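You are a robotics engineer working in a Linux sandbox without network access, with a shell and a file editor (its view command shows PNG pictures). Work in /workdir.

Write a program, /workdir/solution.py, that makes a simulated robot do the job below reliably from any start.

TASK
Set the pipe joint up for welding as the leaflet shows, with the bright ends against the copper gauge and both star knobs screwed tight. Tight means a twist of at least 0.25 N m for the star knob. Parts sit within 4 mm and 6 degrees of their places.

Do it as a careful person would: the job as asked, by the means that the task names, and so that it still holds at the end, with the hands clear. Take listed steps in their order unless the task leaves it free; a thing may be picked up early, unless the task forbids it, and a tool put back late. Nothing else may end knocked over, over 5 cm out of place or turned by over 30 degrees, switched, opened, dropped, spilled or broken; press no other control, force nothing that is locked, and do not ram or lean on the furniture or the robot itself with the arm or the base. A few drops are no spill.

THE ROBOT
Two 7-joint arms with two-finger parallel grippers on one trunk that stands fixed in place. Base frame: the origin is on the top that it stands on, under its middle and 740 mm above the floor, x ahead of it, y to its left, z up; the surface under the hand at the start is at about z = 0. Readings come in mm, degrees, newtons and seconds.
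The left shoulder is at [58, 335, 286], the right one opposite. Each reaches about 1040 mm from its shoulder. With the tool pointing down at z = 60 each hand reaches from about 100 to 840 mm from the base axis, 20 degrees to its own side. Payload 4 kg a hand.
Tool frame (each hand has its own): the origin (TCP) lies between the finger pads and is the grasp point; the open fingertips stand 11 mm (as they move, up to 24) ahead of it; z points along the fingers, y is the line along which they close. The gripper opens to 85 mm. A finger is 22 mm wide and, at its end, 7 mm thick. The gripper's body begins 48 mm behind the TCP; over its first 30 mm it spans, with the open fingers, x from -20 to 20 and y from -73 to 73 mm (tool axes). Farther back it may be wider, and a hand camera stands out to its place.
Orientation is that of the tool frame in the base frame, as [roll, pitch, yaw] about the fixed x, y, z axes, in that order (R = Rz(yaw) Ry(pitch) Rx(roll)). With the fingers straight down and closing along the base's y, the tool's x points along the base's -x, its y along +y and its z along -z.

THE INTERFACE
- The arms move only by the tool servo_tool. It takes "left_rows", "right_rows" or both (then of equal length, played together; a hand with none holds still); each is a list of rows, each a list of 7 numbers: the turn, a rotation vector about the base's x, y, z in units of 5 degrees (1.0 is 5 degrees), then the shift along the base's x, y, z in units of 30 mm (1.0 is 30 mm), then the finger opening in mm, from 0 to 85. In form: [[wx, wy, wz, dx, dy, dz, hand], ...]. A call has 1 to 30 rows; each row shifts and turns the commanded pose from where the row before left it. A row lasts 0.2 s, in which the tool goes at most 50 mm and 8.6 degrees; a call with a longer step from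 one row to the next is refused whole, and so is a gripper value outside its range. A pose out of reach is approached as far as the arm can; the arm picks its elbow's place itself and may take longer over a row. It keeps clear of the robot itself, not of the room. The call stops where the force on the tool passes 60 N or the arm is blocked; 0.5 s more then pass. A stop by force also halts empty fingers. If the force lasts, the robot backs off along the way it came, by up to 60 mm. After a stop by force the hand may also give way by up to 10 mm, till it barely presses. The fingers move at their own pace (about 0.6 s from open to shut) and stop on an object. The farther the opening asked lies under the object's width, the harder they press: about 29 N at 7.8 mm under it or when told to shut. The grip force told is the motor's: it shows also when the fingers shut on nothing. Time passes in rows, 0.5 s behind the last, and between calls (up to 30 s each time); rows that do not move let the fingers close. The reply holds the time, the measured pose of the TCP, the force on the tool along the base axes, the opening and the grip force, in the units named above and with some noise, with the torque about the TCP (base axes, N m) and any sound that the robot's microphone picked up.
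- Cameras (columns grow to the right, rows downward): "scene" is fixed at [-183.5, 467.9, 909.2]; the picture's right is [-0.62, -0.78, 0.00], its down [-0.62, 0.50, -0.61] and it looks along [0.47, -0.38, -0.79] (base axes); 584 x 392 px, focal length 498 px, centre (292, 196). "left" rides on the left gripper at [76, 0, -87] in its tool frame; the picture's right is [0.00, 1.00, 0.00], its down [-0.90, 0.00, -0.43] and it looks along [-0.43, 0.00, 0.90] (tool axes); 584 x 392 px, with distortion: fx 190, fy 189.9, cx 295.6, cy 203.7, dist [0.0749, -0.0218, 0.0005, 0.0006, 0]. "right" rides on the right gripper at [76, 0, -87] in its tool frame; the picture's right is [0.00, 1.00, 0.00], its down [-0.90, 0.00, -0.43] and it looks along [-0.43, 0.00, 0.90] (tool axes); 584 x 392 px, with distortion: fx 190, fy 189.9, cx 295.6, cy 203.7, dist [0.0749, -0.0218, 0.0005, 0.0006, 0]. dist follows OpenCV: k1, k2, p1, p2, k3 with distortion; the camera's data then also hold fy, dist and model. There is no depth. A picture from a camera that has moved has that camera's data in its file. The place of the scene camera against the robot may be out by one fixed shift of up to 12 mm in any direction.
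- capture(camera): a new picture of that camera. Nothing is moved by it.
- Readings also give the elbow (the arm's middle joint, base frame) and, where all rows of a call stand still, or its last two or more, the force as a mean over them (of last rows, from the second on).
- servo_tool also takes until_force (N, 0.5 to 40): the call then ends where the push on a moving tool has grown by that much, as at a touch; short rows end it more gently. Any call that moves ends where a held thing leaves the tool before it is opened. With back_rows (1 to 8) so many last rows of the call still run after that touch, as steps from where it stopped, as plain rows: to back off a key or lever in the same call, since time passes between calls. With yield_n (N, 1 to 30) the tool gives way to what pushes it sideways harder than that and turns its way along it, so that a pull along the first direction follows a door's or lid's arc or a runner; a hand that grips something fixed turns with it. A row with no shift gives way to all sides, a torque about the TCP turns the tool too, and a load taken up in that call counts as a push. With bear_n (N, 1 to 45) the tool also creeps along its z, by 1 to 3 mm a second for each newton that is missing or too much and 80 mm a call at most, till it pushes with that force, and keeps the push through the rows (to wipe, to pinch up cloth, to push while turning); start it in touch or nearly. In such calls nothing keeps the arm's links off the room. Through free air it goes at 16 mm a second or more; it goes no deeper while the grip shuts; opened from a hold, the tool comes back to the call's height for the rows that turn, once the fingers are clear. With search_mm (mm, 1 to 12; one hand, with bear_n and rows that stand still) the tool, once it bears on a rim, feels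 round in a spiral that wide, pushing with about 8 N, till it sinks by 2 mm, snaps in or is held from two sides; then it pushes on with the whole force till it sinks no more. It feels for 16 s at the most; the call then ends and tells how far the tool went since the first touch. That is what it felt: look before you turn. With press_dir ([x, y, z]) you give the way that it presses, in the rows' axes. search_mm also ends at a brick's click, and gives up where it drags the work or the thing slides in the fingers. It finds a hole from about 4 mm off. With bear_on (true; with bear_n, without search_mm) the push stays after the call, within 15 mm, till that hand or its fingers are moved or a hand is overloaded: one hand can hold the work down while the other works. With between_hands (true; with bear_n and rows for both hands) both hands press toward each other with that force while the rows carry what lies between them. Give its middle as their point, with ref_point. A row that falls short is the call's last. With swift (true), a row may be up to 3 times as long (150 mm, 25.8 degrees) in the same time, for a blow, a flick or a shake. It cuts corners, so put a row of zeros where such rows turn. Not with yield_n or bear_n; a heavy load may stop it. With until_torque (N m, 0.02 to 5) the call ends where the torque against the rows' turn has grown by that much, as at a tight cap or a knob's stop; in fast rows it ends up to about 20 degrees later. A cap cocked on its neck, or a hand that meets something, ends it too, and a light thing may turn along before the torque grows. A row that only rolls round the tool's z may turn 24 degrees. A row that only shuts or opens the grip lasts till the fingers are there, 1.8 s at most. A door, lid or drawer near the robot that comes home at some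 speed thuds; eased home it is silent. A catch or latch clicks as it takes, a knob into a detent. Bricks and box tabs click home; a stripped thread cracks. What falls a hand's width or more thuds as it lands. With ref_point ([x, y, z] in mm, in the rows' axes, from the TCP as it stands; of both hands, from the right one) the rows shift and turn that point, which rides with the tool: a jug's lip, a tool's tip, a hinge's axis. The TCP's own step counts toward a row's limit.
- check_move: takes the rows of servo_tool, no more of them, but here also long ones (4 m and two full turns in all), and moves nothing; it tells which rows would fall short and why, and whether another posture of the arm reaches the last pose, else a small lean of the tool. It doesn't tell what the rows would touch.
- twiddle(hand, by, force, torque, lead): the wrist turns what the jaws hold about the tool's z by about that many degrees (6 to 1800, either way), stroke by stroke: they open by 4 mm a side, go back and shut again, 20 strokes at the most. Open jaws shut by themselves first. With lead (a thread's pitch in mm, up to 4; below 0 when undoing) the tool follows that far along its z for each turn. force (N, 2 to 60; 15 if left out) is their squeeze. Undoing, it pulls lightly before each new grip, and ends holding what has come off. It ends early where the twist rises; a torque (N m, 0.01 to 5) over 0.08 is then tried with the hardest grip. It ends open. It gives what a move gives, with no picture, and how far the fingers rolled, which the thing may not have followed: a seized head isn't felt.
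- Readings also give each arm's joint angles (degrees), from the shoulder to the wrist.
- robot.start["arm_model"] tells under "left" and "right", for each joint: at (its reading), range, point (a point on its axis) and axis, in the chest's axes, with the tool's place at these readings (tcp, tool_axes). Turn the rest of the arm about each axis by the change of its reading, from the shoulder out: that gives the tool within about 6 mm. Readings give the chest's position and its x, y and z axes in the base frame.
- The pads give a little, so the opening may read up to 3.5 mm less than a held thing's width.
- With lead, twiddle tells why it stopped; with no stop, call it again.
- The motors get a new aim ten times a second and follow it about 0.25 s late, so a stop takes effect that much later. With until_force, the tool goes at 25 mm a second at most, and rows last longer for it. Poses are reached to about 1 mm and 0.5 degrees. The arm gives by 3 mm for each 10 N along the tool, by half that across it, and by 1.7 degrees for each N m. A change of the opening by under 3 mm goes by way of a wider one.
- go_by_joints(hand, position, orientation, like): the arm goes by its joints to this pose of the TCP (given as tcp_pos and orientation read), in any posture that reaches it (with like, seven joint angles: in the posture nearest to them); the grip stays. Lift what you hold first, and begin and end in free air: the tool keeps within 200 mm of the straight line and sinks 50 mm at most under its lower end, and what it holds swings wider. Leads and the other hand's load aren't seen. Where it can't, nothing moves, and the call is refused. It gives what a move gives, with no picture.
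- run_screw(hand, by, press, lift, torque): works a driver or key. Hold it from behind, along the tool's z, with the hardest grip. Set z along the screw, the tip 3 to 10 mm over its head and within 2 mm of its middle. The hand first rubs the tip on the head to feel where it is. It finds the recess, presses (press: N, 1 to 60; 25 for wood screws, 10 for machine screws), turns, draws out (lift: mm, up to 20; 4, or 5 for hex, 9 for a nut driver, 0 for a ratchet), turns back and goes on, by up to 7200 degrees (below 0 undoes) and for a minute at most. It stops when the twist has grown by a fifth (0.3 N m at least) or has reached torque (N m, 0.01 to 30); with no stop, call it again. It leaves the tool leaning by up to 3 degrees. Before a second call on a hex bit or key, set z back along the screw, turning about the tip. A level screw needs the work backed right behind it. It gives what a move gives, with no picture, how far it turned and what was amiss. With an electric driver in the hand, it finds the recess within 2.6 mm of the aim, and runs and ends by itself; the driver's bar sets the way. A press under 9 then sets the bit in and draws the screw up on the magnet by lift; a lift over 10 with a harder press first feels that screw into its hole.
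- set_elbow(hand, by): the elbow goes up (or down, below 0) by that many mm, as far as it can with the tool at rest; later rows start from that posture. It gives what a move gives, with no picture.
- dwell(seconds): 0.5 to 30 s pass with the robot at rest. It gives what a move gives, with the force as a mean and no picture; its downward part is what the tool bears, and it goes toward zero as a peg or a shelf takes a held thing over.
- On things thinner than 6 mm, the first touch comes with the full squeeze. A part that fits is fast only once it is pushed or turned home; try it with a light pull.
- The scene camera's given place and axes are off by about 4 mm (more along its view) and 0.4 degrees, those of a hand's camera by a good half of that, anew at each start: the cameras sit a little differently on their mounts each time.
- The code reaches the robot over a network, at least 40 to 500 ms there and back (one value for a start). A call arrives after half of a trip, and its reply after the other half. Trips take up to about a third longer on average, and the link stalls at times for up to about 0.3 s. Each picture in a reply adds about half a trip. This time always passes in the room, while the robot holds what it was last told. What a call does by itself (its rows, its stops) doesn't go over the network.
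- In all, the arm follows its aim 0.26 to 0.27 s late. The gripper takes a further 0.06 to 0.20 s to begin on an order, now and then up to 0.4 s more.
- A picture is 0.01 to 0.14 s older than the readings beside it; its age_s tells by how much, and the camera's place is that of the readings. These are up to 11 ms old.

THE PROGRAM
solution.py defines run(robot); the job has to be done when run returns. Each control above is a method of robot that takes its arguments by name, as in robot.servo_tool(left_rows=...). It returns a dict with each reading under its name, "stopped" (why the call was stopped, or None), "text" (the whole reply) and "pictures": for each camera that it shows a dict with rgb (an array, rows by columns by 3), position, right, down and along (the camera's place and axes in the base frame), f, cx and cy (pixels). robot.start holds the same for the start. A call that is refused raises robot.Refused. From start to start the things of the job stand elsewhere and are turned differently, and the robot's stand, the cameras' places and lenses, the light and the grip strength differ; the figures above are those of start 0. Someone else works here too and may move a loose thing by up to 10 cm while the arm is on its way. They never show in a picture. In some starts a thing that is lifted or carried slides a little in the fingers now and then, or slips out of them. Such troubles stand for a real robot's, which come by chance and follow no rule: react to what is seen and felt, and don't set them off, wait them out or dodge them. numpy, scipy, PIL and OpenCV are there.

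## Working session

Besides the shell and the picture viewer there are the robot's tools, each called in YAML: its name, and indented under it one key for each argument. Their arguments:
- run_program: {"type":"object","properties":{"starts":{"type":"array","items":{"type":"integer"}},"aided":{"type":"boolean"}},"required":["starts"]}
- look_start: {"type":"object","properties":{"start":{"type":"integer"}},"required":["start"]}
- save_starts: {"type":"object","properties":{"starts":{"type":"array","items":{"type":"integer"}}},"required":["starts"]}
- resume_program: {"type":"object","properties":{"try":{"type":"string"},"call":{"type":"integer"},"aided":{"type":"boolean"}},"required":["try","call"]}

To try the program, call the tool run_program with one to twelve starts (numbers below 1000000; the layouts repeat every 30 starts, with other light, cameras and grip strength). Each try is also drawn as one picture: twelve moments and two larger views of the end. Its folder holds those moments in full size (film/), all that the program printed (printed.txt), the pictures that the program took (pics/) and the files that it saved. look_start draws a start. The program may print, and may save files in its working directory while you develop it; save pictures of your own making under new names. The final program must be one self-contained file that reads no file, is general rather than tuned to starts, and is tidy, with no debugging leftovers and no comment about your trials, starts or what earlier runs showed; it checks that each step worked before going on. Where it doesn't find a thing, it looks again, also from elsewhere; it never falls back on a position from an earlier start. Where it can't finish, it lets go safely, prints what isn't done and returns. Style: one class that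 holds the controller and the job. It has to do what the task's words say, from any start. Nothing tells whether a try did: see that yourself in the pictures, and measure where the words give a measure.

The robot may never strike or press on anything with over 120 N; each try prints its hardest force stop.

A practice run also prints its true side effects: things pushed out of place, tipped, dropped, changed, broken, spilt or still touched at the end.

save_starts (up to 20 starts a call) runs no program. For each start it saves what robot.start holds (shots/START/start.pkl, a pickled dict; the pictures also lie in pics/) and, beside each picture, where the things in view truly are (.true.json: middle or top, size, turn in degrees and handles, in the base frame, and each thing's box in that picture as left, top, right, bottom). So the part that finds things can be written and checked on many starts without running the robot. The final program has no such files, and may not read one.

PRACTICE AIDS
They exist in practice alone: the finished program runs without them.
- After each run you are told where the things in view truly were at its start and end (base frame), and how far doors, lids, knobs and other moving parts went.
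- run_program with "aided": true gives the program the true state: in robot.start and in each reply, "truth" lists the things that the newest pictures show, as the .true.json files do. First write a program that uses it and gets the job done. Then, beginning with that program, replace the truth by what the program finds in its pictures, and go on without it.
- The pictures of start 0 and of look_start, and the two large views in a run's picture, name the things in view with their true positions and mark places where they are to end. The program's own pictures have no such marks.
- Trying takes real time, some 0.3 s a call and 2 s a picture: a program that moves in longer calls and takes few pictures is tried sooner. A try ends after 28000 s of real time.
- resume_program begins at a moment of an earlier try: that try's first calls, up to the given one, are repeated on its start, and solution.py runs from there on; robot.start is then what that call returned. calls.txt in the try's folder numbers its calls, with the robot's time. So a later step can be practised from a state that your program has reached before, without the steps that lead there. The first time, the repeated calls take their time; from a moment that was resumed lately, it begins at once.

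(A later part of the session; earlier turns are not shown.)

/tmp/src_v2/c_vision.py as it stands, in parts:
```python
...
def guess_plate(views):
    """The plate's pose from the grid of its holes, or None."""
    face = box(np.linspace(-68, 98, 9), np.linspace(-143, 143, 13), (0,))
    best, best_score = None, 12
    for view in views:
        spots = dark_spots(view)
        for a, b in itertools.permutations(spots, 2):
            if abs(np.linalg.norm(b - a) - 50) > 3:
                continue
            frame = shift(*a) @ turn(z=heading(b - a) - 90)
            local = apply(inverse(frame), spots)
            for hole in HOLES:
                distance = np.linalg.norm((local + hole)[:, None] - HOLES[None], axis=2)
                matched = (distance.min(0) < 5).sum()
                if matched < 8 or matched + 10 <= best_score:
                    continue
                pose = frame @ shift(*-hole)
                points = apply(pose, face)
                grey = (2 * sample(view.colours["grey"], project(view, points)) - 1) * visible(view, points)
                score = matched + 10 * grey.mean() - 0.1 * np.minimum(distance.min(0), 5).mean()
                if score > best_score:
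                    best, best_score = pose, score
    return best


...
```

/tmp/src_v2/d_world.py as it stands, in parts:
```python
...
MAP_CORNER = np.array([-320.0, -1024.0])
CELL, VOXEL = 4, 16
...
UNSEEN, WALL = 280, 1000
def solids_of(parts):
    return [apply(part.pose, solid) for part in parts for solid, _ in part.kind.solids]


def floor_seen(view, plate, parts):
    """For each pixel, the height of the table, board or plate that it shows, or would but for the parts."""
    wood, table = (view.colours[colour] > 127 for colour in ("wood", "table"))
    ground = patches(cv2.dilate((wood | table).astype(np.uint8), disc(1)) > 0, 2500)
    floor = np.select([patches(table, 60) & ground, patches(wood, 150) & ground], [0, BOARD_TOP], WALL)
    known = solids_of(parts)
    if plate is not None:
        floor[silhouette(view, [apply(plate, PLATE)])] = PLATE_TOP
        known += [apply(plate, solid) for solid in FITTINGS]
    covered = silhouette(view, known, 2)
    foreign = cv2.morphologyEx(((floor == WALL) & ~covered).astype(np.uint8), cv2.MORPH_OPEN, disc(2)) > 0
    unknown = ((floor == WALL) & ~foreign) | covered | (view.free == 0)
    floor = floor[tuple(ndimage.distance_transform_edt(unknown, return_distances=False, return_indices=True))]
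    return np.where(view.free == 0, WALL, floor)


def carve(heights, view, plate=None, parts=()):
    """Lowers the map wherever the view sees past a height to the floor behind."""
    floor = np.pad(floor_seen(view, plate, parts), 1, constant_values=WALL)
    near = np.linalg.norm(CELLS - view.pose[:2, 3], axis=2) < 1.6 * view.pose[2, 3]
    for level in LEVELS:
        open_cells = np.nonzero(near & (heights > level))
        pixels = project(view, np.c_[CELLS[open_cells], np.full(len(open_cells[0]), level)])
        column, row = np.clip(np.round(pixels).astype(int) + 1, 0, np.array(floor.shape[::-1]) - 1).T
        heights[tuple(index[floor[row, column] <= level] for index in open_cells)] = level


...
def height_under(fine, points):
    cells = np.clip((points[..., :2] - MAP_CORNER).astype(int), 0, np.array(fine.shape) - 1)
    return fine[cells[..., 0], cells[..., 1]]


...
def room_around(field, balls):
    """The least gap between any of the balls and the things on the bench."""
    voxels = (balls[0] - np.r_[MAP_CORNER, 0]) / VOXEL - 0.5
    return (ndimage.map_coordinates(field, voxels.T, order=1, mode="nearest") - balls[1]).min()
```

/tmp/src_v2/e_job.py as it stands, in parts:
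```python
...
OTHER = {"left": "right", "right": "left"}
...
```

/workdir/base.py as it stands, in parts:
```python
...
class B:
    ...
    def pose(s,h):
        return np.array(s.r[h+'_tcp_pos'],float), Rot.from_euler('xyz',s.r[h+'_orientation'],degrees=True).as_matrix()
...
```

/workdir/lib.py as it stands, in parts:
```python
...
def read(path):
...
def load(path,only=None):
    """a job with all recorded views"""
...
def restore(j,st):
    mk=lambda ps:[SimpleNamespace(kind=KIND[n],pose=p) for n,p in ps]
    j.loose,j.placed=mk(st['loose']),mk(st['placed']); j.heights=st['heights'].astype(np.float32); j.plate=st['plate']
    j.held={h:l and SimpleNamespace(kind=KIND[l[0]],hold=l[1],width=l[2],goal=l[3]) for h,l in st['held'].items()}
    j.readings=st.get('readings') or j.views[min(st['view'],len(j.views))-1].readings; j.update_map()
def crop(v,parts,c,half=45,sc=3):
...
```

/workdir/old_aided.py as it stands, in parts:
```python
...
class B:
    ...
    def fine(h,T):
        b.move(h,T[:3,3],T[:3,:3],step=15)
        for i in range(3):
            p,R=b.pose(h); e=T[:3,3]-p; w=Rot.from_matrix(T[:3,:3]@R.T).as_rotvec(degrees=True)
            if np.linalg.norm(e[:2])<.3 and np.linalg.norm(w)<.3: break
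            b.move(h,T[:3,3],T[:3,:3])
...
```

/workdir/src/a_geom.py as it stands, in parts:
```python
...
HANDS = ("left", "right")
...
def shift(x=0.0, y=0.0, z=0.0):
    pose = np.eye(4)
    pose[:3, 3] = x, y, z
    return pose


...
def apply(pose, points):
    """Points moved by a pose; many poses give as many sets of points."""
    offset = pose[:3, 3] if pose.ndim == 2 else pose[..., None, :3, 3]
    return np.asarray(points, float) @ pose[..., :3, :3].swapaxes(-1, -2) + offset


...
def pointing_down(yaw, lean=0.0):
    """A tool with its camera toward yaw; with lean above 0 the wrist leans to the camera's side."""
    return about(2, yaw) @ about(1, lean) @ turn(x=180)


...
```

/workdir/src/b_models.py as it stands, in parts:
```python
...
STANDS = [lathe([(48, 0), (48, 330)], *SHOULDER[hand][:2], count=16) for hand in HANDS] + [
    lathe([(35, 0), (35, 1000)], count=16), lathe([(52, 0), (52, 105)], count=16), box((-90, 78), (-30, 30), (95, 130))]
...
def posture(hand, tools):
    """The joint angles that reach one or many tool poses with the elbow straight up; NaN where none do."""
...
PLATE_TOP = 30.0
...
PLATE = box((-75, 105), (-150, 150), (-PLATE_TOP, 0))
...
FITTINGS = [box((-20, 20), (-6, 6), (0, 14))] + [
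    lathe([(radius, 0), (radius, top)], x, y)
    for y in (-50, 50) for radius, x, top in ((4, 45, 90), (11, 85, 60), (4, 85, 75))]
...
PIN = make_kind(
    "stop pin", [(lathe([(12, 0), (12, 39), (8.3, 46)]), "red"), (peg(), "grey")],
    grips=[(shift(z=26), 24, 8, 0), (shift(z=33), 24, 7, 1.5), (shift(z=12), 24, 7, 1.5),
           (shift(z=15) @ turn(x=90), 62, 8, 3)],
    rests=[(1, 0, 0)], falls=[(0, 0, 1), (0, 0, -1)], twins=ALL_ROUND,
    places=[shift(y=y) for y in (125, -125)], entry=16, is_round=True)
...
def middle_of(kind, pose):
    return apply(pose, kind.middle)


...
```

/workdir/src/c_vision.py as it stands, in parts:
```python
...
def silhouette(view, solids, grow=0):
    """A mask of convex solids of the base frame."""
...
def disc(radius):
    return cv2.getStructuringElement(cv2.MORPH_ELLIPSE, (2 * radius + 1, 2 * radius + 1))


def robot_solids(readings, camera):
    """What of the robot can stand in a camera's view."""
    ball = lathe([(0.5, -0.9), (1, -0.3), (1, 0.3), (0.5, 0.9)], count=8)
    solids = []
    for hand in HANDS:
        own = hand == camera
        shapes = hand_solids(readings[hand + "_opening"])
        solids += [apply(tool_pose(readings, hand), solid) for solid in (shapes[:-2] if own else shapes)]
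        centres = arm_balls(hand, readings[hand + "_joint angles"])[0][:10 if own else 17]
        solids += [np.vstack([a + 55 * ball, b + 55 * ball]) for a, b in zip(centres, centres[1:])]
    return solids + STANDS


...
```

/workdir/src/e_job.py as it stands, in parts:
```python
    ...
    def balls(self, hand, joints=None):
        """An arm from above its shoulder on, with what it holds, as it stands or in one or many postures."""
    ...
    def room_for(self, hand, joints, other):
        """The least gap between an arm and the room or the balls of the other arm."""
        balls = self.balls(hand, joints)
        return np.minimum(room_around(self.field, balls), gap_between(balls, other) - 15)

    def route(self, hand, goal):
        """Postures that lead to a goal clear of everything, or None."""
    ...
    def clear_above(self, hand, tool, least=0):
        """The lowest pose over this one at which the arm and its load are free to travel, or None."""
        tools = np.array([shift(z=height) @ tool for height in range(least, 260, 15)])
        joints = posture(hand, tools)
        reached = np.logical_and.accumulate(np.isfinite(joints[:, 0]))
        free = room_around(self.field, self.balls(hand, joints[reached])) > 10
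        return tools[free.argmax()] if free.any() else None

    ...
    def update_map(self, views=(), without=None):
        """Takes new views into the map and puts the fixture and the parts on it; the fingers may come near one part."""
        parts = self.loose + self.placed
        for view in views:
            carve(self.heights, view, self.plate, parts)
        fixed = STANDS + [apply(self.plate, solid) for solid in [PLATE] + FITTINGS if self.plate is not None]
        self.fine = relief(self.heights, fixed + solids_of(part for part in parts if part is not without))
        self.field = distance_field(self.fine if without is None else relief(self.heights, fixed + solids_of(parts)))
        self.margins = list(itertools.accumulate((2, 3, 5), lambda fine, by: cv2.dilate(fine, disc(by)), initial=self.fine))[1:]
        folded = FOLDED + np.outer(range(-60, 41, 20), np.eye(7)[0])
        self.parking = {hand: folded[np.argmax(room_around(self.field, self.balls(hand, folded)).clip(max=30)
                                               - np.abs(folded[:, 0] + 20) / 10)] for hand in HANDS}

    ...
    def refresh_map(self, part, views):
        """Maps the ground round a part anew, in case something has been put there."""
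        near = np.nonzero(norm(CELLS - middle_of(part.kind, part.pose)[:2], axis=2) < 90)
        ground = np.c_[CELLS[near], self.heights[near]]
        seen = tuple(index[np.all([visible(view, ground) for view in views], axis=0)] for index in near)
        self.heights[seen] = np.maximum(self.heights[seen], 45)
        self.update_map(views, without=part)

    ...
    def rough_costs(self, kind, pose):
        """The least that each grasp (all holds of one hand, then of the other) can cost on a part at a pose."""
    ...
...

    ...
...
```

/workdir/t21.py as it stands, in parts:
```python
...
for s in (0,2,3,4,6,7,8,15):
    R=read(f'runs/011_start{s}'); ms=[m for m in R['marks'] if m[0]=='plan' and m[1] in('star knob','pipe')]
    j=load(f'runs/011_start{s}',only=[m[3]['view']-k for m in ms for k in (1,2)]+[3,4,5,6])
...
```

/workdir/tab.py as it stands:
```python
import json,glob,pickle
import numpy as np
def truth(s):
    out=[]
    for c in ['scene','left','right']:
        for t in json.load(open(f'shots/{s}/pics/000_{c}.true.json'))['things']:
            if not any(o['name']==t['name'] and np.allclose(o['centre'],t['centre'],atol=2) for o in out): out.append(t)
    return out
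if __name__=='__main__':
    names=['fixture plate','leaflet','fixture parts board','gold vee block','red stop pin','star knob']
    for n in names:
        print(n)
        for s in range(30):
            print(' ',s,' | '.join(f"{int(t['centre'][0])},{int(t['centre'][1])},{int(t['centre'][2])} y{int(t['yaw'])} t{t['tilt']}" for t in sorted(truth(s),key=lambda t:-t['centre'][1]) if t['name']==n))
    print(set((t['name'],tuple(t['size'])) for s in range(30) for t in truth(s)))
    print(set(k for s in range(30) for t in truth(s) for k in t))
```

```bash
                return None
            if not unchecked:
                break
            pose, grasp = step = min(unchecked)
            hand, hold = grasps[grasp]
            stances[step] = self.best_stance(hand, poses[pose] @ kind.twins @ holds.tools[hold], holds.widths[hold],
                                             (7,) if ends[pose] else (18, 9, 5))
            costs[step] = stances[step][0]
        (hand, hold), (_, pick, opening), put = grasps[chain[0][1]], stances[chain[0]], stances[chain[1]][1]
        in_tool = inv(holds.tools[hold])
        self.note("plan", kind.name, hand, len(chain) // 2, np.array([total] + [costs[step] for step in chain]), holds.widths[hold], opening, pick[:3, 2], put[:3, 2], len(stances))
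        return SimpleNamespace(kind=kind, hand=hand, hold=in_tool, width=holds.widths[hold], opening=opening, pick=pick,
                               source=pick @ in_tool, goal=put @ in_tool, final=len(chain) == 2, tries=0)

    def plan(self, part):
        """A handy move straight to a part's place, or else the best one by way of the table; None if there is none."""
        return self.first_move(part, [], MOVE_FEE + 13) or self.first_move(part, self.rests(part.kind, part.kind.rests), 90)

    def open_places(self, kind):
        """The poses in which a part of this kind is still wanted on the plate."""
        return [self.plate @ place for place in kind.places if not any(
            part.kind is kind and misplaced(kind, part.pose, self.plate @ place)[0] < 20 for part in self.placed)]

    def rests(self, kind, ups):
        """Poses in which a part can lie, with these directions up, on free patches of the table."""
        room = CELL * ndimage.distance_transform_edt(self.fine[::CELL, ::CELL] == 0)
        reach = np.array([norm(CELLS - SHOULDER[hand][:2], axis=2) for hand in HANDS])
        merit = np.minimum(room, 90) - 0.3 * (np.abs(reach - 460) - 100).clip(0).min(0) - reach.max(0) / 20
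        free, poses = (room > norm(kind.corners - kind.middle, axis=1).max() + 10) & (CELLS[..., 0] > 100), []
        for _ in range(5):
            if free.any():
                spot = CELLS[free][merit[free].argmax()]
                free &= norm(CELLS - spot, axis=2) > 150
                poses += [shift(*spot) @ turn(z=yaw) @ lying(kind, up) for up in ups for yaw in range(0, 360, 30)]
        return poses

    def aim(self, hand, goals):
        """The handiest tool pose that puts the held part, as it now sits in the fingers, at one of the goals, or None."""
        load, now = self.held[hand], self.tool(hand)
        tools = (np.reshape(goals, (-1, 1, 4, 4)) @ load.kind.twins @ inv(load.hold)).reshape(-1, 4, 4)
        turns = angle_of(((tools[:, :3, :3] * now[:3, :3]).sum((1, 2)) - 1) / 2)
        tool = self.best_stance(hand, shift(z=3) @ tools, load.width, (4,),
                                turns / 15 + norm(tools[:, :2, 3] - now[:2, 3], axis=1) / 30)[1]
        return None if tool is None else shift(z=-3) @ tool

    # ------------------------------------------------------------ handling

    def still_holds(self, hand):
        return abs(self.readings[hand + "_opening"] - self.held[hand].width + 0.5) < min(4.5, 0.5 * self.held[hand].width)

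    def check_hold(self, hand):
        if not self.still_holds(hand):
            raise RuntimeError(f"the {self.held[hand].kind.name} is not in the {hand} hand as it was")

    def check_unmoved(self, hand, part):
        """Takes a last look at a part that the hand is about to take."""
        views = screened([self.look(hand)], self.screens(middle_of(part.kind, part.pose), [part]))
        seen = fit(part.kind, part.pose, views, (3, 3, 0.2, 0.2, 0.2, 2), reaches=(6, 4, 2, 2))
        score = agreement(part.kind, seen, views * 2)
        self.note("last look", np.array(misplaced(part.kind, seen, part.pose)), round(score, 2))
        if score < self.sure - 0.27 or misplaced(part.kind, seen, part.pose)[0] > 3.5:
            raise RuntimeError(f"the {part.kind.name} is no longer where it was")

    def pick_up(self, part, move):
        """Takes a part and lifts it; for one that lies flat, the fingertips go down to the ground."""
        hand, standoff = move.hand, move.pick @ shift(z=-STANDOFF)
        self.tried.append((hand, move.pick))
        self.travel(hand, self.clear_above(hand, standoff))
        self.set_fingers(hand, move.opening)
        self.align(hand, standoff, until_force=8)
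        self.check_unmoved(hand, part)
        stopped = self.glide(hand, move.pick, 5, until_force=4)
        if not stopped and apart(self.tool(hand), move.pick)[0] > 1.5:
            stopped = self.glide(hand, move.pick, 2, until_force=4)
        if apart(self.tool(hand), move.pick)[0] > 6:
            self.let_go(hand, move.opening)
            raise RuntimeError(f"the fingers did not get round the {part.kind.name}: {stopped}")
        if stopped:
            self.glide(hand, self.tool(hand) @ shift(z=-1.5))
        if np.ptp(apply(part.pose, part.kind.corners)[:, 2]) < 9:
            self.glide(hand, shift(z=-6) @ self.tool(hand), 0.7, until_force=2)
        error = (inv(self.tool(hand)) @ move.pick)[:3, 3]
        self.set_fingers(hand, 0)
        move.hold = shift(error[0], 0, error[2]) @ move.hold
        self.held[hand] = move
        self.note("gripped", self.readings[hand + "_opening"], self.readings[hand + "_gripper_force"], error, self.readings[hand + "_ft_force"])
        if not self.still_holds(hand):
            self.let_go(hand, move.opening)
            raise RuntimeError(f"the grip on the {part.kind.name} failed")
        stopped = self.glide(hand, shift(z=24) @ self.tool(hand), 5, until_force=25)
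        if stopped and self.still_holds(hand):
            self.let_go(hand, move.opening)
            raise RuntimeError(f"the {part.kind.name} did not come up: {stopped}")
        self.loose = [other for other in self.loose if other is not part]
        self.update_map()
        self.rise(hand)

    def push_clear(self, part):
        """Pushes a part that no hand can get round toward free ground, with the shut fingers."""
        points, middle = apply(part.pose, part.kind.filling), middle_of(part.kind, part.pose)
        corners, around = apply(part.pose, part.kind.corners), cv2.dilate(self.fine, np.ones((51, 51)))
        low, options = corners[:, 2].min(), []
        for way in circle(1, 0, count=16):
            track = points + np.linspace(0, PUSH, 7)[:, None, None] * way
            blocked = (height_under(self.fine, track) > track[..., 2] + 4).mean(1)
            cost = 100 * (blocked.max() - blocked[0]) + 10 * (height_under(around, track[-1]) > low + 10).mean()
            behind = middle - way * (((middle - corners) @ way).max() + 15)
            for hand, z, yaw in itertools.product(HANDS, np.arange(low + 3, points[:, 2].max() - 4, 3), range(0, 360, 90)):
                start = shift(*behind[:2], z + fingertip(0)) @ pointing_down(heading(way) + yaw)
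                options.append((cost + abs(z - middle[2]) / 10 + awkwardness(hand, start), hand, start, way))
        for cost, hand, start, way in sorted(options, key=FIRST):
            if cost < 25 and all(self.crowding(hand, shift(*far * way) @ start, 0, 0) < 7 for far in np.linspace(0, PUSH, 4)):
                self.note("push", part.kind.name, hand, round(cost, 1), start[:3, 3], way)
                self.tried.append((hand, start))
                self.travel(hand, self.clear_above(hand, start))
                self.set_fingers(hand, 0)
                self.align(hand, start, 5, until_force=4)
                self.glide(hand, shift(*PUSH * way) @ start, 3, until_force=10)
                part.pose = shift(*(self.tool(hand) - start)[:3, 3]) @ part.pose
                self.update_map()
                self.glide(hand, shift(*-5 * way) @ self.tool(hand))
                self.let_go(hand, 0)
                return
        self.loose.sort(key=lambda other: other is part)
        raise RuntimeError(f"no hand can take the {part.kind.name}")

    def measure_hold(self, hand):
        """Measures with both hands' cameras how a part sits in the fingers; from more sides if it seems to have slid."""
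        load, sides = self.held[hand], []
        kind, tool = load.kind, self.tool(hand)
        last = tool @ load.hold
        for _ in range(3):
            side = self.inspect(middle_of(kind, last) - (0, 0, 15), 220, 62, [OTHER[hand]], sides)
            sides += [side] * (side is not None)
            views = screened(sides[-2:] + [self.look(hand)], self.screens(last[:3, 3], []))
            self.check_hold(hand)
            score, pose = fit_in_fingers(kind, [last, tool @ load.hold], tool @ shift(z=fingertip(load.width) - 8), views)
            steady, last = np.less(misplaced(kind, pose, last), (5, 7)).all(), pose
            self.note("in hand", len(views), round(score, 2), middle_of(kind, inv(tool) @ pose) - middle_of(kind, load.hold), rotvec(inv(tool) @ pose @ inv(load.hold)))
            if score > 0.5 and steady:
                break
        if score < 0.38:
            raise RuntimeError(f"the {kind.name} cannot be made out in the fingers")
        load.hold = inv(tool) @ pose

    def carry(self, hand):
        """Brings the held part over its goal."""
        load = self.held[hand]
        self.travel(hand, self.clear_above(hand, load.goal @ inv(load.hold), load.kind.entry + 5))
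        self.check_hold(hand)

    def insert(self, hand, home):
        """Lowers the held part from over its place until the tool is at home; a pipe comes in beside the gauge."""
        load = self.held[hand]
        kind, aside = load.kind, np.eye(4)
        if kind is PIPE:
            inward = load.goal[:3, 2]
            home = shift(*inward * (0.6 if self.missing(PIPE, self.placed) == 1 else -0.2)) @ home
            aside = shift(*-10 * inward)

        def height():
            return self.tool(hand)[2, 3] - home[2, 3]

        self.align(hand, shift(z=max(height(), kind.entry + 10)) @ aside @ home)
        self.align(hand, shift(z=kind.entry + 4) @ aside @ home, 10, until_force=6)
        if kind is PIPE:
            self.align(hand, shift(z=kind.entry + 2) @ home, 3)
        self.check_hold(hand)
        stopped = self.glide(hand, shift(z=-height() - 3) @ self.tool(hand), 2, until_force=4)
        self.check_hold(hand)
        self.note("touch", self.tool(hand)[:3, 3] - home[:3, 3], self.readings[hand + "_ft_force"], bool(stopped))
        for force, extras in [(8, {}), (8, {})] + [(10, {"search_mm": 4})] * (kind is not PIPE):
            self.press_down(hand, force, **extras)
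            self.note("pressed", extras, self.tool(hand)[:3, 3] - home[:3, 3], self.readings[hand + "_ft_force"])
            if height() < 3.5:
                return
        raise RuntimeError(f"the {kind.name} does not go into its place")

    def put_in_place(self, hand):
        """Sets the held part in its place and checks that it sits there."""
        load = self.held[hand]
        self.carry(hand)
        self.measure_hold(hand)
        home = self.aim(hand, self.open_places(load.kind))
        load.final = home is not None
        if load.final:
            load.goal = home @ load.hold
        if not load.final or apart(home, self.tool(hand))[1] > 25 or norm((home - self.tool(hand))[:2, 3]) > 40:
            raise RuntimeError(f"the {load.kind.name} has slid in the fingers")
        self.insert(hand, home)
        part = SimpleNamespace(kind=load.kind, pose=load.goal, tight=False, turned=0)
        self.placed.append(part)
        self.update_map()
        self.let_go(hand, load.width + 7)
        self.confirm(part)

    def sits_right(self, part, views):
        """Whether the views show a part at its place, rather than high above it or the wrong way round."""
        kind = part.kind
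        clear = screened(views, self.screens(middle_of(kind, part.pose), [part]))
        starts = [shift(z=height) @ part.pose for height in (0, 8, 16)] + [part.pose @ turn(x=180)] * (kind is PIPE)
        fits = [fit(kind, start, clear, (2, 2, 2, 2, 2, 2), reaches=(6, 4, 2, 2)) for start in starts]
        scores = [agreement(kind, pose, clear) + 0.05 * (pose is fits[0]) for pose in fits]
        distance, angle = misplaced(kind, fits[np.argmax(scores)], part.pose)
        self.note("verify", kind.name, np.round(100 * np.array(scores)), middle_of(kind, fits[np.argmax(scores)]) - middle_of(kind, part.pose), round(angle, 1))
        return max(scores) > self.sure - 0.12 and distance < 4 and angle < 5

    def confirm(self, part):
        """Checks a placed part, from further sides if need be; one that sits wrong counts as loose again."""
        views = [self.look(camera) for camera in HANDS]
        for _ in range(4):
            if self.sits_right(part, views[-2:]):
                return
            view = self.inspect(middle_of(part.kind, part.pose), 190, 45, HANDS, views[-2:])
            views += [view] * (view is not None)
        self.placed = [other for other in self.placed if other is not part]
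        self.loose.insert(0, part)
        raise RuntimeError(f"the {part.kind.name} does not sit in its place")

    def set_aside(self, hand):
        """Puts the held part down on the table as planned; else wherever it can lie, or where it came from."""
        load = self.held[hand]
        if load.tries > 1:
            as_held = (self.tool(hand) @ load.hold)[2, :3]
            choices = self.rests(load.kind, load.kind.rests), [load.source], self.rests(load.kind, [as_held])
            tool = next((tool for goals in choices if (tool := self.aim(hand, goals)) is not None), None)
            if tool is None:
                raise RuntimeError(f"there is no spot for the {load.kind.name}")
            load.goal = tool @ load.hold
        self.carry(hand)
        if self.attempt(self.measure_hold, hand) and (tool := self.aim(hand, [load.goal])) is not None:
            self.align(hand, shift(z=max((self.tool(hand) - tool)[2, 3], 20)) @ tool, until_force=8)
        self.check_hold(hand)
        self.lower(hand)

    def lower(self, hand):
        """Lowers the held part until it touches, and lets go."""
        load = self.held[hand]
        self.glide(hand, shift(z=-self.tool(hand)[2, 3]) @ self.tool(hand), 3, until_force=3)
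        self.press_down(hand, 4)
        self.loose.insert(0, SimpleNamespace(kind=load.kind, pose=self.tool(hand) @ load.hold))
        self.update_map()
        self.let_go(hand, load.width + 7)

    def put_down(self, hand):
        """Puts the held part in its place, else aside, else down where it is; a lost one is expected under the hand."""
        load = self.held[hand]
        load.tries += 1
        if not self.still_holds(hand):
            self.set_fingers(hand, 0)
            load.width, load.final = round(self.readings[hand + "_opening"]), False
        if load.width < 2:
            self.held[hand] = None
            spot = middle_of(load.kind, self.tool(hand) @ load.hold)
            self.loose.insert(0, SimpleNamespace(kind=load.kind, pose=shift(*spot[:2]) @ lying(load.kind, load.kind.ups[0])))
        elif load.final and load.tries <= 5:
            self.put_in_place(hand)
        elif load.tries <= 8:
            self.set_aside(hand)
        else:
            self.lower(hand)

    def fetch(self, kind):
        """Picks up a part of a kind, or pushes one to where it can be picked up; one that is missing is sought first."""
        if self.missing(kind, self.loose + self.placed) and not self.hunt([kind], []):
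            self.sure, self.decoys = max(self.sure - 0.06, 0.44), []
        part = next((part for part in self.loose if part.kind is kind), None)
        if part is None:
            raise RuntimeError(f"no {kind.name} was found")
        self.locate(part)
        move = self.plan(part)
        if move is None:
            self.push_clear(part)
        else:
            self.pick_up(part, move)

    def tighten(self, knob):
        """Screws a knob that sits on its stud down until it is tight; one that jams high up is undone again."""
        width = KNOB.holds.widths[0]
        self.update_map(without=knob)
        tools = knob.pose @ shift(z=7) @ pointing_down(np.arange(0, 360, 15)) @ shift(z=-fingertip(width))
        options = [(*self.best_stance(hand, tools, width, (14,), np.abs(np.nan_to_num(posture(hand, tools)[:, 6])) / 40
                                      + norm((self.tool(hand) - knob.pose)[:3, 3]) / 200), hand) for hand in HANDS]
        _, tool, opening, hand = min(options, key=FIRST)
        if tool is None:
            raise RuntimeError("no hand can turn the star knob")
        self.tried.append((hand, tool))
        self.travel(hand, self.clear_above(hand, tool))
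        self.set_fingers(hand, opening)
        self.align(hand, tool, 8, until_force=5)
        stopped, travel = None, 360 * THREAD_TRAVEL / THREAD_PITCH
        while not stopped and knob.turned < 2 * travel:
            stopped = self.command("twiddle", hand=hand, by=720, force=15, torque=KNOB_TORQUE, lead=THREAD_PITCH)
            knob.turned += 720 * (not stopped)
            self.note("twiddle", self.tool(hand)[:3, 3] - tool[:3, 3], self.joints(hand)[6], self.readings[hand + "_opening"], self.readings["text"].split("]]")[-1].replace("\n", "; "))
        knob.tight = "torque" in (stopped or "") and knob.turned > 0.6 * travel
        if "torque" in (stopped or "") and not knob.tight:
            self.command("twiddle", hand=hand, by=-knob.turned - 720, force=30, lead=-THREAD_PITCH)
            self.press_down(hand, 5)
        self.update_map()
        self.let_go(hand, opening)
        if not knob.tight:
            knob.turned *= bool(stopped) and "torque" not in stopped
            self.confirm(knob)
            raise RuntimeError(f"the star knob is not tight: {stopped}")

    # ------------------------------------------------------------ the whole job

    def take_bearings(self):
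        """Measures the plate, finds the parts and maps the bench."""
        self.find_plate()
        self.survey(apply(self.plate, SURVEY), 380)
        self.calibrate()
        self.views = [view for view in self.views if view.camera != "scene"]
        self.hunt(LEAFLET_ORDER, self.views)
        self.heights[:] = UNSEEN
        self.update_map(self.views)
        self.views, self.has_bearings = [], True

    def open_steps(self):
        """What is still to do, in the order of the leaflet: (words, action, arguments)."""
        steps = [("find the plate and the parts", self.take_bearings)] * (not self.has_bearings)
        steps += [(f"put the {load.kind.name} down", self.put_down, hand) for hand, load in self.held.items() if load]
        steps += [("tighten a star knob", self.tighten, part) for part in self.placed if part.kind is KNOB and not part.tight]
        return steps + [(f"place a {kind.name}", self.fetch, kind)
                        for kind in LEAFLET_ORDER for _ in range(self.missing(kind, self.placed))]

    def attempt(self, action, *arguments):
        """Does an action; returns whether it went through."""
        try:
            action(*arguments)
            return True
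        except Exception as setback:
            print("setback:", setback)
            self.note("TROUBLE", setback)
            return False

    def run(self):
        """Works through the open steps for as long as they lead on, then frees the hands and folds the arms up."""
        most, patience = 0, PATIENCE
        while self.open_steps() and patience:
            if not self.attempt(*self.open_steps()[0][1:]):
                for hand in HANDS:
                    self.attempt(self.rise, hand)
            done = len(self.placed) + sum(part.tight for part in self.placed)
            if done > most:
                most, patience, self.sure = done, PATIENCE, SURE
            patience -= 1
        for hand in HANDS:
            for _ in range(10):
                if self.held[hand] is not None:
                    self.attempt(self.put_down, hand)
            self.attempt(self.rest, hand)
        for step in self.open_steps():
            print("not done:", step[0])


def run(robot):
    PipeJointJob(robot).run()
EOF
python3 - <<'EOF'
p='/workdir/src/c_vision.py'; s=open(p).read()
s=s.replace('''def blobs(kind, view):''','''def fit_in_fingers(kind, guesses, pads, views):
    """The likeliest pose of a held part, with its score: near one of the guesses, or slid down and swung in the pads."""
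    slid = [shift(z=-sink) @ pads @ turn(y=swing) @ inv(pads) @ guesses[-1]
            for sink, swing in itertools.product((0, 8, 16, 24), (0, -13, 13, -28, 28, -45, 45))]
    best = -np.inf, 0, None
    for start in guesses[:-1] + slid:
        pose = fit(kind, start, views, (3, 0.4, 4, 0.5, 5, 0.5), pads)
        score = agreement(kind, pose, views * (2 if len(views) == 1 else 1))
        best = max(best, (score - 0.002 * sum(misplaced(kind, pose, guesses[-1])), score, pose), key=FIRST)
        if best[0] > 0.7:
            break
    return best[1:]


def blobs(kind, view):''')
s=s.replace('''def distance_field(fine):''','''def over(fine, points):
    """Whether all the points of a set, or of each of many sets, are clear of the map."""
    return (points[..., 2] > height_under(fine, points) + 1.5).all(-1)


def distance_field(fine):''')
open(p,'w').write(s)
p='/workdir/src/a_geom.py'; s=open(p).read()
s=s.replace('import itertools\n','import itertools\nimport operator\n').replace('''SIDE = {"left": 1, "right": -1}
''','''SIDE = {"left": 1, "right": -1}
FIRST = operator.itemgetter(0)
''')
open(p,'w').write(s)
p='/workdir/src/z_dev.py'; s=open(p).read()
s=s.replace('''    def plan(self, part, goals):
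        self.keep('mark', 'plan', part.kind.name, part.pose.copy(), self.state())
        return super().plan(part, goals)''','''    def plan(self, part):
        self.keep('mark', 'plan', part.kind.name, part.pose.copy(), self.state())
        return super().plan(part)''')
open(p,'w').write(s)
EOF
cat > t24.py <<'EOF'
# replay the planner on all recorded plan marks
from lib import *
import sys
run=sys.argv[1]
for s in sys.argv[2:]:
    j=load(f'runs/{run}_start{s}',only=())
    j.note=lambda *a:print('   ',*[str(x).replace('array','') for x in a],end=' ')
    for m in j.R['marks']:
        if m[0]!='plan': continue
        restore(j,m[3]); j.held=dict.fromkeys(HANDS); part=[p for p in j.loose if np.allclose(p.pose,m[2])][0]; j.update_map(without=part)
        t=time.time(); mv=j.plan(part); print(s,'' if mv else ('NONE',m[1]),round(time.time()-t,1))
EOF
python3 t24.py 011 13 11 2>&1 | sed 's/  */ /g' | cut -c1-150
```

```text
Traceback (most recent call last):
 File "/workdir/t24.py", line 2, in <module>
 from lib import *
 File "/workdir/lib.py", line 2, in <module>
 for f in sorted(glob.glob('src/[a-y]_*.py')): exec(compile(open(f).read(),f,'exec'))
 ~~~~~~~^^^^^^^^^^^^^^^^^^^^^^^^^
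 File "src/e_job.py", line 3
 def command(self, control, **arguments):
IndentationError: unexpected indent
```

```bash
cd /workdir && cat src/d_world.py src/e_job.py > /tmp/j.py && rm src/d_world.py && mv /tmp/j.py src/e_job.py && python3 t24.py 011 13 11 2>&1 | sed 's/  */ /g' | cut -c1-150
```

```text
Traceback (most recent call last):
 File "/workdir/t24.py", line 6, in <module>
 j=load(f'runs/{run}_start{s}',only=())
 File "/workdir/lib.py", line 19, in load
 j=PipeJointJob(SimpleNamespace(start=start,Refused=KeyError)); j.mounts=R['mounts']; j.plate=R['plate']; j.R=R
 File "src/e_job.py", line 28, in __init__
 self.heights = np.full(CELLS.shape[:2], UNSEEN, np.float32)
 ^^^^^
NameError: name 'CELLS' is not defined
```

```bash
cd /workdir && cp /tmp/src_v2/d_world.py src/ && sed -i 's/np\.linalg\.norm(/norm(/g; s/\binverse(/inv(/g' src/d_world.py && python3 - <<'EOF'
p='/workdir/src/d_world.py'; s=open(p).read()
a='''    """The least gap between any of the balls and the things on the bench."""
    voxels = (balls[0] - np.r_[MAP_CORNER, 0]) / VOXEL - 0.5
    return (ndimage.map_coordinates(field, voxels.T, order=1, mode="nearest") - balls[1]).min()'''
assert a in s
s=s.replace(a,'''    """The least gap between one or many sets of balls and the things on the bench."""
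    voxels = np.moveaxis((balls[0] - np.r_[MAP_CORNER, 0]) / VOXEL - 0.5, -1, 0)
    return (ndimage.map_coordinates(field, voxels, order=1, mode="nearest") - balls[1]).min(-1)''')
s=s.replace('''def distance_field(fine):''','''def over(fine, points):
    """Whether all the points of a set, or of each of many sets, are clear of the map."""
    return (points[..., 2] > height_under(fine, points) + 1.5).all(-1)


def distance_field(fine):''')
open(p,'w').write(s)
p='/workdir/src/e_job.py'; s=open(p).read()
s=s.replace('''        fixed = STANDS + [apply(self.plate, solid) for solid in [PLATE] + FITTINGS if self.plate is not None]''','''        fixed = STANDS + [apply(self.plate, solid) for solid in [PLATE] + FITTINGS if self.plate is not None]''')
open(p,'w').write(s)
EOF
grep -c "def fit_in_fingers" src/c_vision.py; python3 t24.py 011 13 11 2>&1 | sed 's/  */ /g' | cut -c1-150
```

```text
1
 plan vee block right 1 [11.63 0.18 0.88] 50 68 [ 0.08 -0.24 -0.97] [-0. -0.26 -0.97] 100 13 0.2
 plan vee block left 1 [11.69 0.18 0.88] 50 68 [-0.01 0.25 -0.97] [ 0. 0.26 -0.97] 70 13 0.1
 plan stop pin right 1 [10.19 0.97 0.73] 24 42 [-0.49 0.12 -0.86] [ 0.25 -0.43 -0.87] 2 13 0.2
 plan stop pin left 2 [27.62 0.86 0.73 1.65 1.65] 24 42 [-0.42 -0.04 -0.91] [-0. -0.5 -0.87] 36 13 2.4
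 plan stop pin left 2 [27.62 0.86 0.73 1.65 1.65] 24 42 [-0.42 -0.04 -0.91] [-0. -0.5 -0.87] 36 13 2.4
 plan stop pin left 2 [24.65 0. 0. 1.69 1.65] 24 42 [ 0. -0. -1.] [-0. 0. -1.] 5 13 2.3
 plan stop pin left 2 [24.65 0. 0. 1.69 1.65] 24 42 [ 0. -0. -1.] [-0. 0. -1.] 5 13 2.2
 plan stop pin left 2 [24.66 0. 0. 1.69 1.65] 24 42 [ 0.01 -0. -1. ] [-0. 0. -1.] 9 13 2.1
 plan stop pin left 2 [24.66 0. 0. 1.69 1.65] 24 42 [ 0.01 -0. -1. ] [-0. 0. -1.] 9 13 2.1
 plan stop pin left 2 [24.66 0. 0. 1.69 1.65] 24 42 [ 0.03 -0. -1. ] [-0. 0. -1.] 9 13 2.1
 plan stop pin left 2 [24.66 0. 0. 1.69 1.65] 24 42 [ 0.03 -0. -1. ] [-0. 0. -1.] 9 13 2.1
13 ('NONE', 'stop pin') 2.2
13 ('NONE', 'stop pin') 2.5
13 ('NONE', 'stop pin') 2.4
13 ('NONE', 'stop pin') 2.1
13 ('NONE', 'stop pin') 2.2
13 ('NONE', 'stop pin') 2.1
13 ('NONE', 'stop pin') 2.1
13 ('NONE', 'stop pin') 2.2
13 ('NONE', 'stop pin') 2.3
13 ('NONE', 'stop pin') 2.2
13 ('NONE', 'stop pin') 2.1
13 ('NONE', 'stop pin') 2.2
13 ('NONE', 'stop pin') 2.3
13 ('NONE', 'stop pin') 2.4
13 ('NONE', 'stop pin') 2.3
13 ('NONE', 'stop pin') 2.3
13 ('NONE', 'stop pin') 2.3
13 ('NONE', 'stop pin') 2.5
13 ('NONE', 'stop pin') 2.5
13 ('NONE', 'stop pin') 2.5
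13 ('NONE', 'stop pin') 2.3
13 ('NONE', 'stop pin') 2.4
13 ('NONE', 'stop pin') 2.2
13 ('NONE', 'stop pin') 2.3
13 ('NONE', 'stop pin') 1.9
13 ('NONE', 'stop pin') 2.0
13 ('NONE', 'stop pin') 2.3
13 ('NONE', 'stop pin') 2.2
13 ('NONE', 'stop pin') 2.5
13 ('NONE', 'stop pin') 2.5
13 ('NONE', 'stop pin') 2.5
13 ('NONE', 'stop pin') 2.4
13 ('NONE', 'stop pin') 2.5
13 ('NONE', 'stop pin') 2.5
13 ('NONE', 'stop pin') 2.5
 plan vee block left 1 [12.52 1.02 0.88] 50 68 [-0.26 0.04 -0.96] [-0. 0.26 -0.97] 53 11 0.2
 plan vee block left 2 [26.34 0.06 1.65 0.18 0.88] 70 85 [ 0.05 0.04 -1. ] [ 0.71 0. -0.71] 52 11 0.8
 plan vee block left 2 [26.34 0.06 1.65 0.18 0.88] 70 85 [ 0.05 0.04 -1. ] [ 0.71 0. -0.71] 52 11 0.8
 plan vee block left 2 [26.34 0.06 1.65 0.18 0.88] 70 85 [ 0.05 0.04 -1. ] [ 0.71 0. -0.71] 52 11 0.8
 plan vee block left 2 [26.34 0.06 1.65 0.18 0.88] 70 85 [ 0.05 0.04 -1. ] [ 0.71 0. -0.71] 52 11 0.8
 plan vee block left 2 [26.47 1.63 1.65 0.18 0.88] 70 85 [-0.7 0. -0.71] [ 0.71 0. -0.71] 176 11 1.6
 plan vee block left 2 [26.47 1.63 1.65 0.18 0.88] 70 85 [-0.7 0. -0.71] [ 0.71 0. -0.71] 176 11 1.6
 plan vee block left 2 [26.47 1.63 1.65 0.18 0.88] 70 85 [-0.7 0. -0.71] [ 0.71 0. -0.71] 176 11 1.7
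 plan vee block left 2 [26.47 1.63 1.65 0.18 0.88] 70 85 [-0.7 0. -0.71] [ 0.71 0. -0.71] 176 11 1.6
 plan vee block left 2 [26.47 1.63 1.65 0.18 0.88] 70 85 [-0.7 0. -0.71] [ 0.71 0. -0.71] 176 11 1.6
 plan vee block left 2 [26.47 1.63 1.65 0.18 0.88] 70 85 [-0.7 0. -0.71] [ 0.71 0. -0.71] 176 11 1.7
 plan vee block right 1 [12.52 0.19 0.88] 50 68 [-0.01 0.26 -0.96] [ 0. -0.26 -0.97] 51 11 0.1
 plan stop pin left 1 [9.39 0. 0. ] 24 42 [ 0.02 0. -1. ] [ 0. -0. -1.] 2 11 0.1
 plan stop pin left 2 [36.71 1.92 3.73 4.29 0.73] 24 42 [-0.08 -0.49 -0.87] [-0.25 -0.43 -0.87] 271 11 4.0
 plan stop pin left 2 [36.71 1.92 3.73 4.29 0.73] 24 42 [-0.08 -0.49 -0.87] [-0.25 -0.43 -0.87] 271 11 4.4
 plan stop pin left 2 [36.71 1.92 3.73 4.29 0.73] 24 42 [-0.08 -0.49 -0.87] [-0.25 -0.43 -0.87] 271 11 4.3
 plan stop pin left 2 [36.71 1.92 3.73 4.29 0.73] 24 42 [-0.08 -0.49 -0.87] [-0.25 -0.43 -0.87] 271 11 4.3
 plan stop pin left 2 [36.71 1.92 3.73 4.29 0.73] 24 42 [-0.08 -0.49 -0.87] [-0.25 -0.43 -0.87] 271 11 4.3
 plan stop pin left 2 [36.71 1.92 3.73 4.29 0.73] 24 42 [-0.08 -0.49 -0.87] [-0.25 -0.43 -0.87] 271 11 4.4
 plan stop pin right 2 [34.03 1.73 0. 1.83 1.65] 62 80 [-0.49 0.09 -0.87] [-0. 0. -1.] 80 11 2.8
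 plan stop pin right 2 [34.03 1.73 0. 1.83 1.65] 62 80 [-0.49 0.09 -0.87] [-0. 0. -1.] 80 11 2.8
 plan stop pin right 2 [34.03 1.73 0. 1.83 1.65] 62 80 [-0.49 0.09 -0.87] [-0. 0. -1.] 80 11 2.7
 plan stop pin right 2 [34.03 1.73 0. 1.83 1.65] 62 80 [-0.49 0.09 -0.87] [-0. 0. -1.] 80 11 2.8
 plan stop pin right 2 [34.03 1.73 0. 1.83 1.65] 62 80 [-0.49 0.09 -0.87] [-0. 0. -1.] 80 11 2.7
 plan stop pin right 2 [34.03 1.73 0. 1.83 1.65] 62 80 [-0.49 0.09 -0.87] [-0. 0. -1.] 80 11 2.7
 plan stop pin right 2 [34.09 4.79 0. 1.83 1.65] 24 33 [-0.49 0.08 -0.87] [-0. 0. -1.] 80 11 2.6
 plan stop pin right 2 [34.09 4.79 0. 1.83 1.65] 24 33 [-0.49 0.08 -0.87] [-0. 0. -1.] 80 11 2.7
 plan stop pin right 2 [34.09 4.79 0. 1.83 1.65] 24 33 [-0.49 0.08 -0.87] [-0. 0. -1.] 80 11 3.0
 plan stop pin right 2 [34.09 4.79 0. 1.83 1.65] 24 33 [-0.49 0.08 -0.87] [-0. 0. -1.] 80 11 2.8
 plan stop pin right 2 [34.09 4.79 0. 1.83 1.65] 24 33 [-0.49 0.08 -0.87] [-0. 0. -1.] 80 11 2.7
 plan stop pin right 2 [34.09 4.79 0. 1.83 1.65] 24 33 [-0.49 0.08 -0.87] [-0. 0. -1.] 80 11 2.8
 plan stop pin right 2 [26.67 0. 0. 1.83 1.65] 24 42 [ 0.01 -0.01 -1. ] [-0. 0. -1.] 33 11 2.3
 plan stop pin right 2 [26.67 0. 0. 1.83 1.65] 24 42 [ 0.01 -0.01 -1. ] [-0. 0. -1.] 33 11 2.4
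 plan stop pin right 2 [26.67 0. 0. 1.83 1.65] 24 42 [ 0.01 -0.01 -1. ] [-0. 0. -1.] 33 11 2.2
 plan stop pin right 2 [26.67 0. 0. 1.83 1.65] 24 42 [ 0.01 -0.01 -1. ] [-0. 0. -1.] 33 11 2.4
 plan stop pin right 2 [26.67 0. 0. 1.83 1.65] 24 42 [ 0.01 -0.01 -1. ] [-0. 0. -1.] 33 11 2.3
 plan stop pin right 2 [26.67 0. 0. 1.83 1.65] 24 42 [ 0.01 -0.01 -1. ] [-0. 0. -1.] 33 11 2.3
 plan stop pin right 2 [26.68 0. 0. 1.82 1.65] 24 42 [ 0.01 -0.02 -1. ] [-0. 0. -1.] 23 11 2.1
 plan stop pin right 2 [26.68 0. 0. 1.82 1.65] 24 42 [ 0.01 -0.02 -1. ] [-0. 0. -1.] 23 11 2.2
 plan stop pin right 2 [26.68 0. 0. 1.82 1.65] 24 42 [ 0.01 -0.02 -1. ] [-0. 0. -1.] 23 11 2.1
 plan stop pin right 2 [26.68 0. 0. 1.82 1.65] 24 42 [ 0.01 -0.02 -1. ] [-0. 0. -1.] 23 11 2.1
 plan stop pin right 2 [26.68 0. 0. 1.82 1.65] 24 42 [ 0.01 -0.02 -1. ] [-0. 0. -1.] 23 11 2.1
 plan stop pin right 2 [26.68 0. 0. 1.82 1.65] 24 42 [ 0.01 -0.02 -1. ] [-0. 0. -1.] 23 11 2.2
 plan stop pin right 2 [26.65 0.01 0. 1.82 1.65] 24 42 [ 0. -0.01 -1. ] [-0. 0. -1.] 9 11 1.9
 plan stop pin right 2 [26.65 0.01 0. 1.82 1.65] 24 42 [ 0. -0.01 -1. ] [-0. 0. -1.] 9 11 2.2
 plan stop pin right 2 [26.65 0.01 0. 1.82 1.65] 24 42 [ 0. -0.01 -1. ] [-0. 0. -1.] 9 11 2.1
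 plan stop pin right 2 [26.65 0.01 0. 1.82 1.65] 24 42 [ 0. -0.01 -1. ] [-0. 0. -1.] 9 11 2.2
 plan stop pin right 2 [26.65 0.01 0. 1.82 1.65] 24 42 [ 0. -0.01 -1. ] [-0. 0. -1.] 9 11 2.1
 plan stop pin right 2 [26.65 0.01 0. 1.82 1.65] 24 42 [ 0. -0.01 -1. ] [-0. 0. -1.] 9 11 2.2
 plan stop pin right 2 [26.73 0. 0. 1.83 1.65] 24 42 [ 0.01 -0.02 -1. ] [-0. 0. -1.] 25 11 2.2
 plan stop pin right 2 [26.73 0. 0. 1.83 1.65] 24 42 [ 0.01 -0.02 -1. ] [-0. 0. -1.] 25 11 2.3
 plan stop pin right 2 [26.73 0. 0. 1.83 1.65] 24 42 [ 0.01 -0.02 -1. ] [-0. 0. -1.] 25 11 2.4
 plan stop pin right 2 [26.73 0. 0. 1.83 1.65] 24 42 [ 0.01 -0.02 -1. ] [-0. 0. -1.] 25 11 2.3
 plan stop pin right 2 [26.73 0. 0. 1.83 1.65] 24 42 [ 0.01 -0.02 -1. ] [-0. 0. -1.] 25 11 2.3
 plan stop pin right 2 [26.73 0. 0. 1.83 1.65] 24 42 [ 0.01 -0.02 -1. ] [-0. 0. -1.] 25 11 2.2
 plan stop pin right 2 [26.72 0. 0. 1.83 1.65] 24 42 [ 0.01 -0.01 -1. ] [-0. 0. -1.] 23 11 2.1
 plan stop pin right 2 [26.72 0. 0. 1.83 1.65] 24 42 [ 0.01 -0.01 -1. ] [-0. 0. -1.] 23 11 2.2
 plan stop pin right 2 [26.72 0. 0. 1.83 1.65] 24 42 [ 0.01 -0.01 -1. ] [-0. 0. -1.] 23 11 2.2
 plan stop pin right 2 [26.72 0. 0. 1.83 1.65] 24 42 [ 0.01 -0.01 -1. ] [-0. 0. -1.] 23 11 2.0
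 plan stop pin right 2 [26.72 0. 0. 1.83 1.65] 24 42 [ 0.01 -0.01 -1. ] [-0. 0. -1.] 23 11 2.2
 plan stop pin right 2 [26.72 0. 0. 1.83 1.65] 24 42 [ 0.01 -0.01 -1. ] [-0. 0. -1.] 23 11 2.1
 plan stop pin right 2 [27.65 1.11 0. 1.82 1.65] 24 42 [ 0. 0.01 -1. ] [-0. 0. -1.] 14 11 2.1
 plan stop pin right 2 [27.65 1.11 0. 1.82 1.65] 24 42 [ 0. 0.01 -1. ] [-0. 0. -1.] 14 11 2.1
 plan stop pin right 2 [27.65 1.11 0. 1.82 1.65] 24 42 [ 0. 0.01 -1. ] [-0. 0. -1.] 14 11 2.1
 plan stop pin right 2 [27.65 1.11 0. 1.82 1.65] 24 42 [ 0. 0.01 -1. ] [-0. 0. -1.] 14 11 2.1
 plan stop pin right 2 [27.65 1.11 0. 1.82 1.65] 24 42 [ 0. 0.01 -1. ] [-0. 0. -1.] 14 11 2.1
 plan stop pin right 2 [27.65 1.11 0. 1.82 1.65] 24 42 [ 0. 0.01 -1. ] [-0. 0. -1.] 14 11 2.0
```

```bash
cd /workdir && cat > t25.py <<'EOF'
from lib import *
j=load('runs/011_start13',only=())
j.note=lambda *a:print('   ',*[str(x).replace('array','') for x in a])
m=[m for m in j.R['marks'] if m[0]=='plan'][-1]
restore(j,m[3]); part=[p for p in j.loose if np.allclose(p.pose,m[2])][0]; j.update_map(without=part)
c=middle_of(PIN,part.pose); print(c,part.pose[:3,2],apply(inv(j.plate),c))
o=(c[:2]-MAP_CORNER).astype(int)-80
im=cv2.applyColorMap(np.minimum(j.fine[o[0]:o[0]+160,o[1]:o[1]+160]*4,255).astype(np.uint8),cv2.COLORMAP_TURBO)
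for p in apply(part.pose,PIN.corners): im[tuple((p[:2]-MAP_CORNER).astype(int)-o)]=255
cv2.imwrite('v/a.png',cv2.resize(im[::-1,::-1],None,fx=3,fy=3,interpolation=0))
print(np.isfinite(j.rough_costs(PIN,part.pose)).sum())
j.travel=lambda *a:1/0
t=time.time()
try: j.push_clear(part)
except Exception as e: print(repr(e),time.time()-t)
# routes at the recorded troubles
for s in (2,9,11):
    j=load(f'runs/011_start{s}',only=()); j.note=lambda *a:None
    rng=np.random.default_rng(0)
    m=[m for m in j.R['marks'] if m[0]=='TROUBLE'][-1]; restore(j,m[3]); j.held=dict.fromkeys(HANDS); j.update_map()
    res=[]; t=time.time()
    for k in range(60):
        h=HANDS[k%2]
        def rnd():
            while True:
                tl=j.clear_above(h,shift(*rng.uniform((50,-700,20),(750,700,100)))@pointing_down(rng.uniform(0,360),rng.uniform(-50,50)))
                if tl is not None and tl[2,3]<200 and j.room_for(h,posture(h,tl),j.balls(OTHER[h],j.parking[OTHER[h]]))>5: return posture(h,tl)
        a,b=(rnd() if k%3 else j.parking[h]),rnd()
        j.readings=dict(j.readings); j.readings[h+'_joint angles']=a; j.readings[OTHER[h]+'_joint angles']=j.parking[OTHER[h]]
        p=j.route(h,b); res.append(0 if p is None else len(p))
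    print(s,np.bincount(res),round(time.time()-t,1))
EOF
python3 t25.py
```

```text
[252.68 -38.86  12.19] [-0.49 -0.87 -0.02] [-97.07  11.77 -17.83]
14
RuntimeError('no hand can take the stop pin') 0.5007860660552979
2 [ 0  0 16 33 10  1] 2.8
9 [ 0  0 19 39  2] 1.4
11 [ 0  0  9 43  8] 2.8
```

View /workdir/v/a.png

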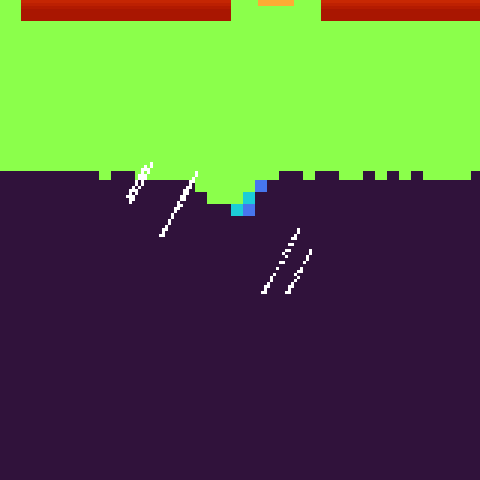

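```bash
cd /workdir && python3 - <<'EOF'
p='/workdir/src/d_world.py'; s=open(p).read()
a=s.index('    known = solids_of(parts)\n'); b=s.index('def carve(')
s=s[:a]+'''    fixture = [apply(plate, solid) for solid in [PLATE] + FITTINGS if plate is not None]
    covered = silhouette(view, solids_of(parts) + fixture, 2)
    foreign = cv2.morphologyEx(((floor == WALL) & ~covered).astype(np.uint8), cv2.MORPH_OPEN, disc(2)) > 0
    unknown = ((floor == WALL) & ~foreign) | covered | (view.free == 0)
    floor = floor[tuple(ndimage.distance_transform_edt(unknown, return_distances=False, return_indices=True))]
    return np.select([view.free == 0, silhouette(view, fixture[:1])], [WALL, PLATE_TOP], floor)


'''+s[b:]
open(p,'w').write(s)
EOF
cat > t25.py <<'EOF'
from lib import *
R=read('runs/011_start13'); m=[m for m in R['marks'] if m[0]=='plan'][-1]; n=m[3]['view']
j=load('runs/011_start13',only=(n-2,n-1))
j.note=lambda *a:print('   ',*[str(x).replace('array','') for x in a])
restore(j,m[3]); part=[p for p in j.loose if np.allclose(p.pose,m[2])][0]; j.refresh_map(part,j.views[n-2:n])
c=middle_of(PIN,part.pose)
o=(c[:2]-MAP_CORNER).astype(int)-80
im=cv2.applyColorMap(np.minimum(j.fine[o[0]:o[0]+160,o[1]:o[1]+160]*4,255).astype(np.uint8),cv2.COLORMAP_TURBO)
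for p in apply(part.pose,PIN.corners): im[tuple((p[:2]-MAP_CORNER).astype(int)-o)]=255
cv2.imwrite('v/a.png',np.hstack([cv2.resize(im[::-1,::-1],None,fx=2,fy=2,interpolation=0)]+[crop(v,[(PIN,part.pose)],c,40,4) for v in j.views[n-2:n]]))
j.plan(part)
j.travel=lambda *a:1/0
t=time.time()
try: j.push_clear(part)
except Exception as e: print(repr(e),time.time()-t)
EOF
python3 t25.py
```

```text
    push stop pin left 9.1 [252.68 -77.98  36.42] [0. 1. 0.]
ZeroDivisionError('division by zero') 0.1938629150390625
```

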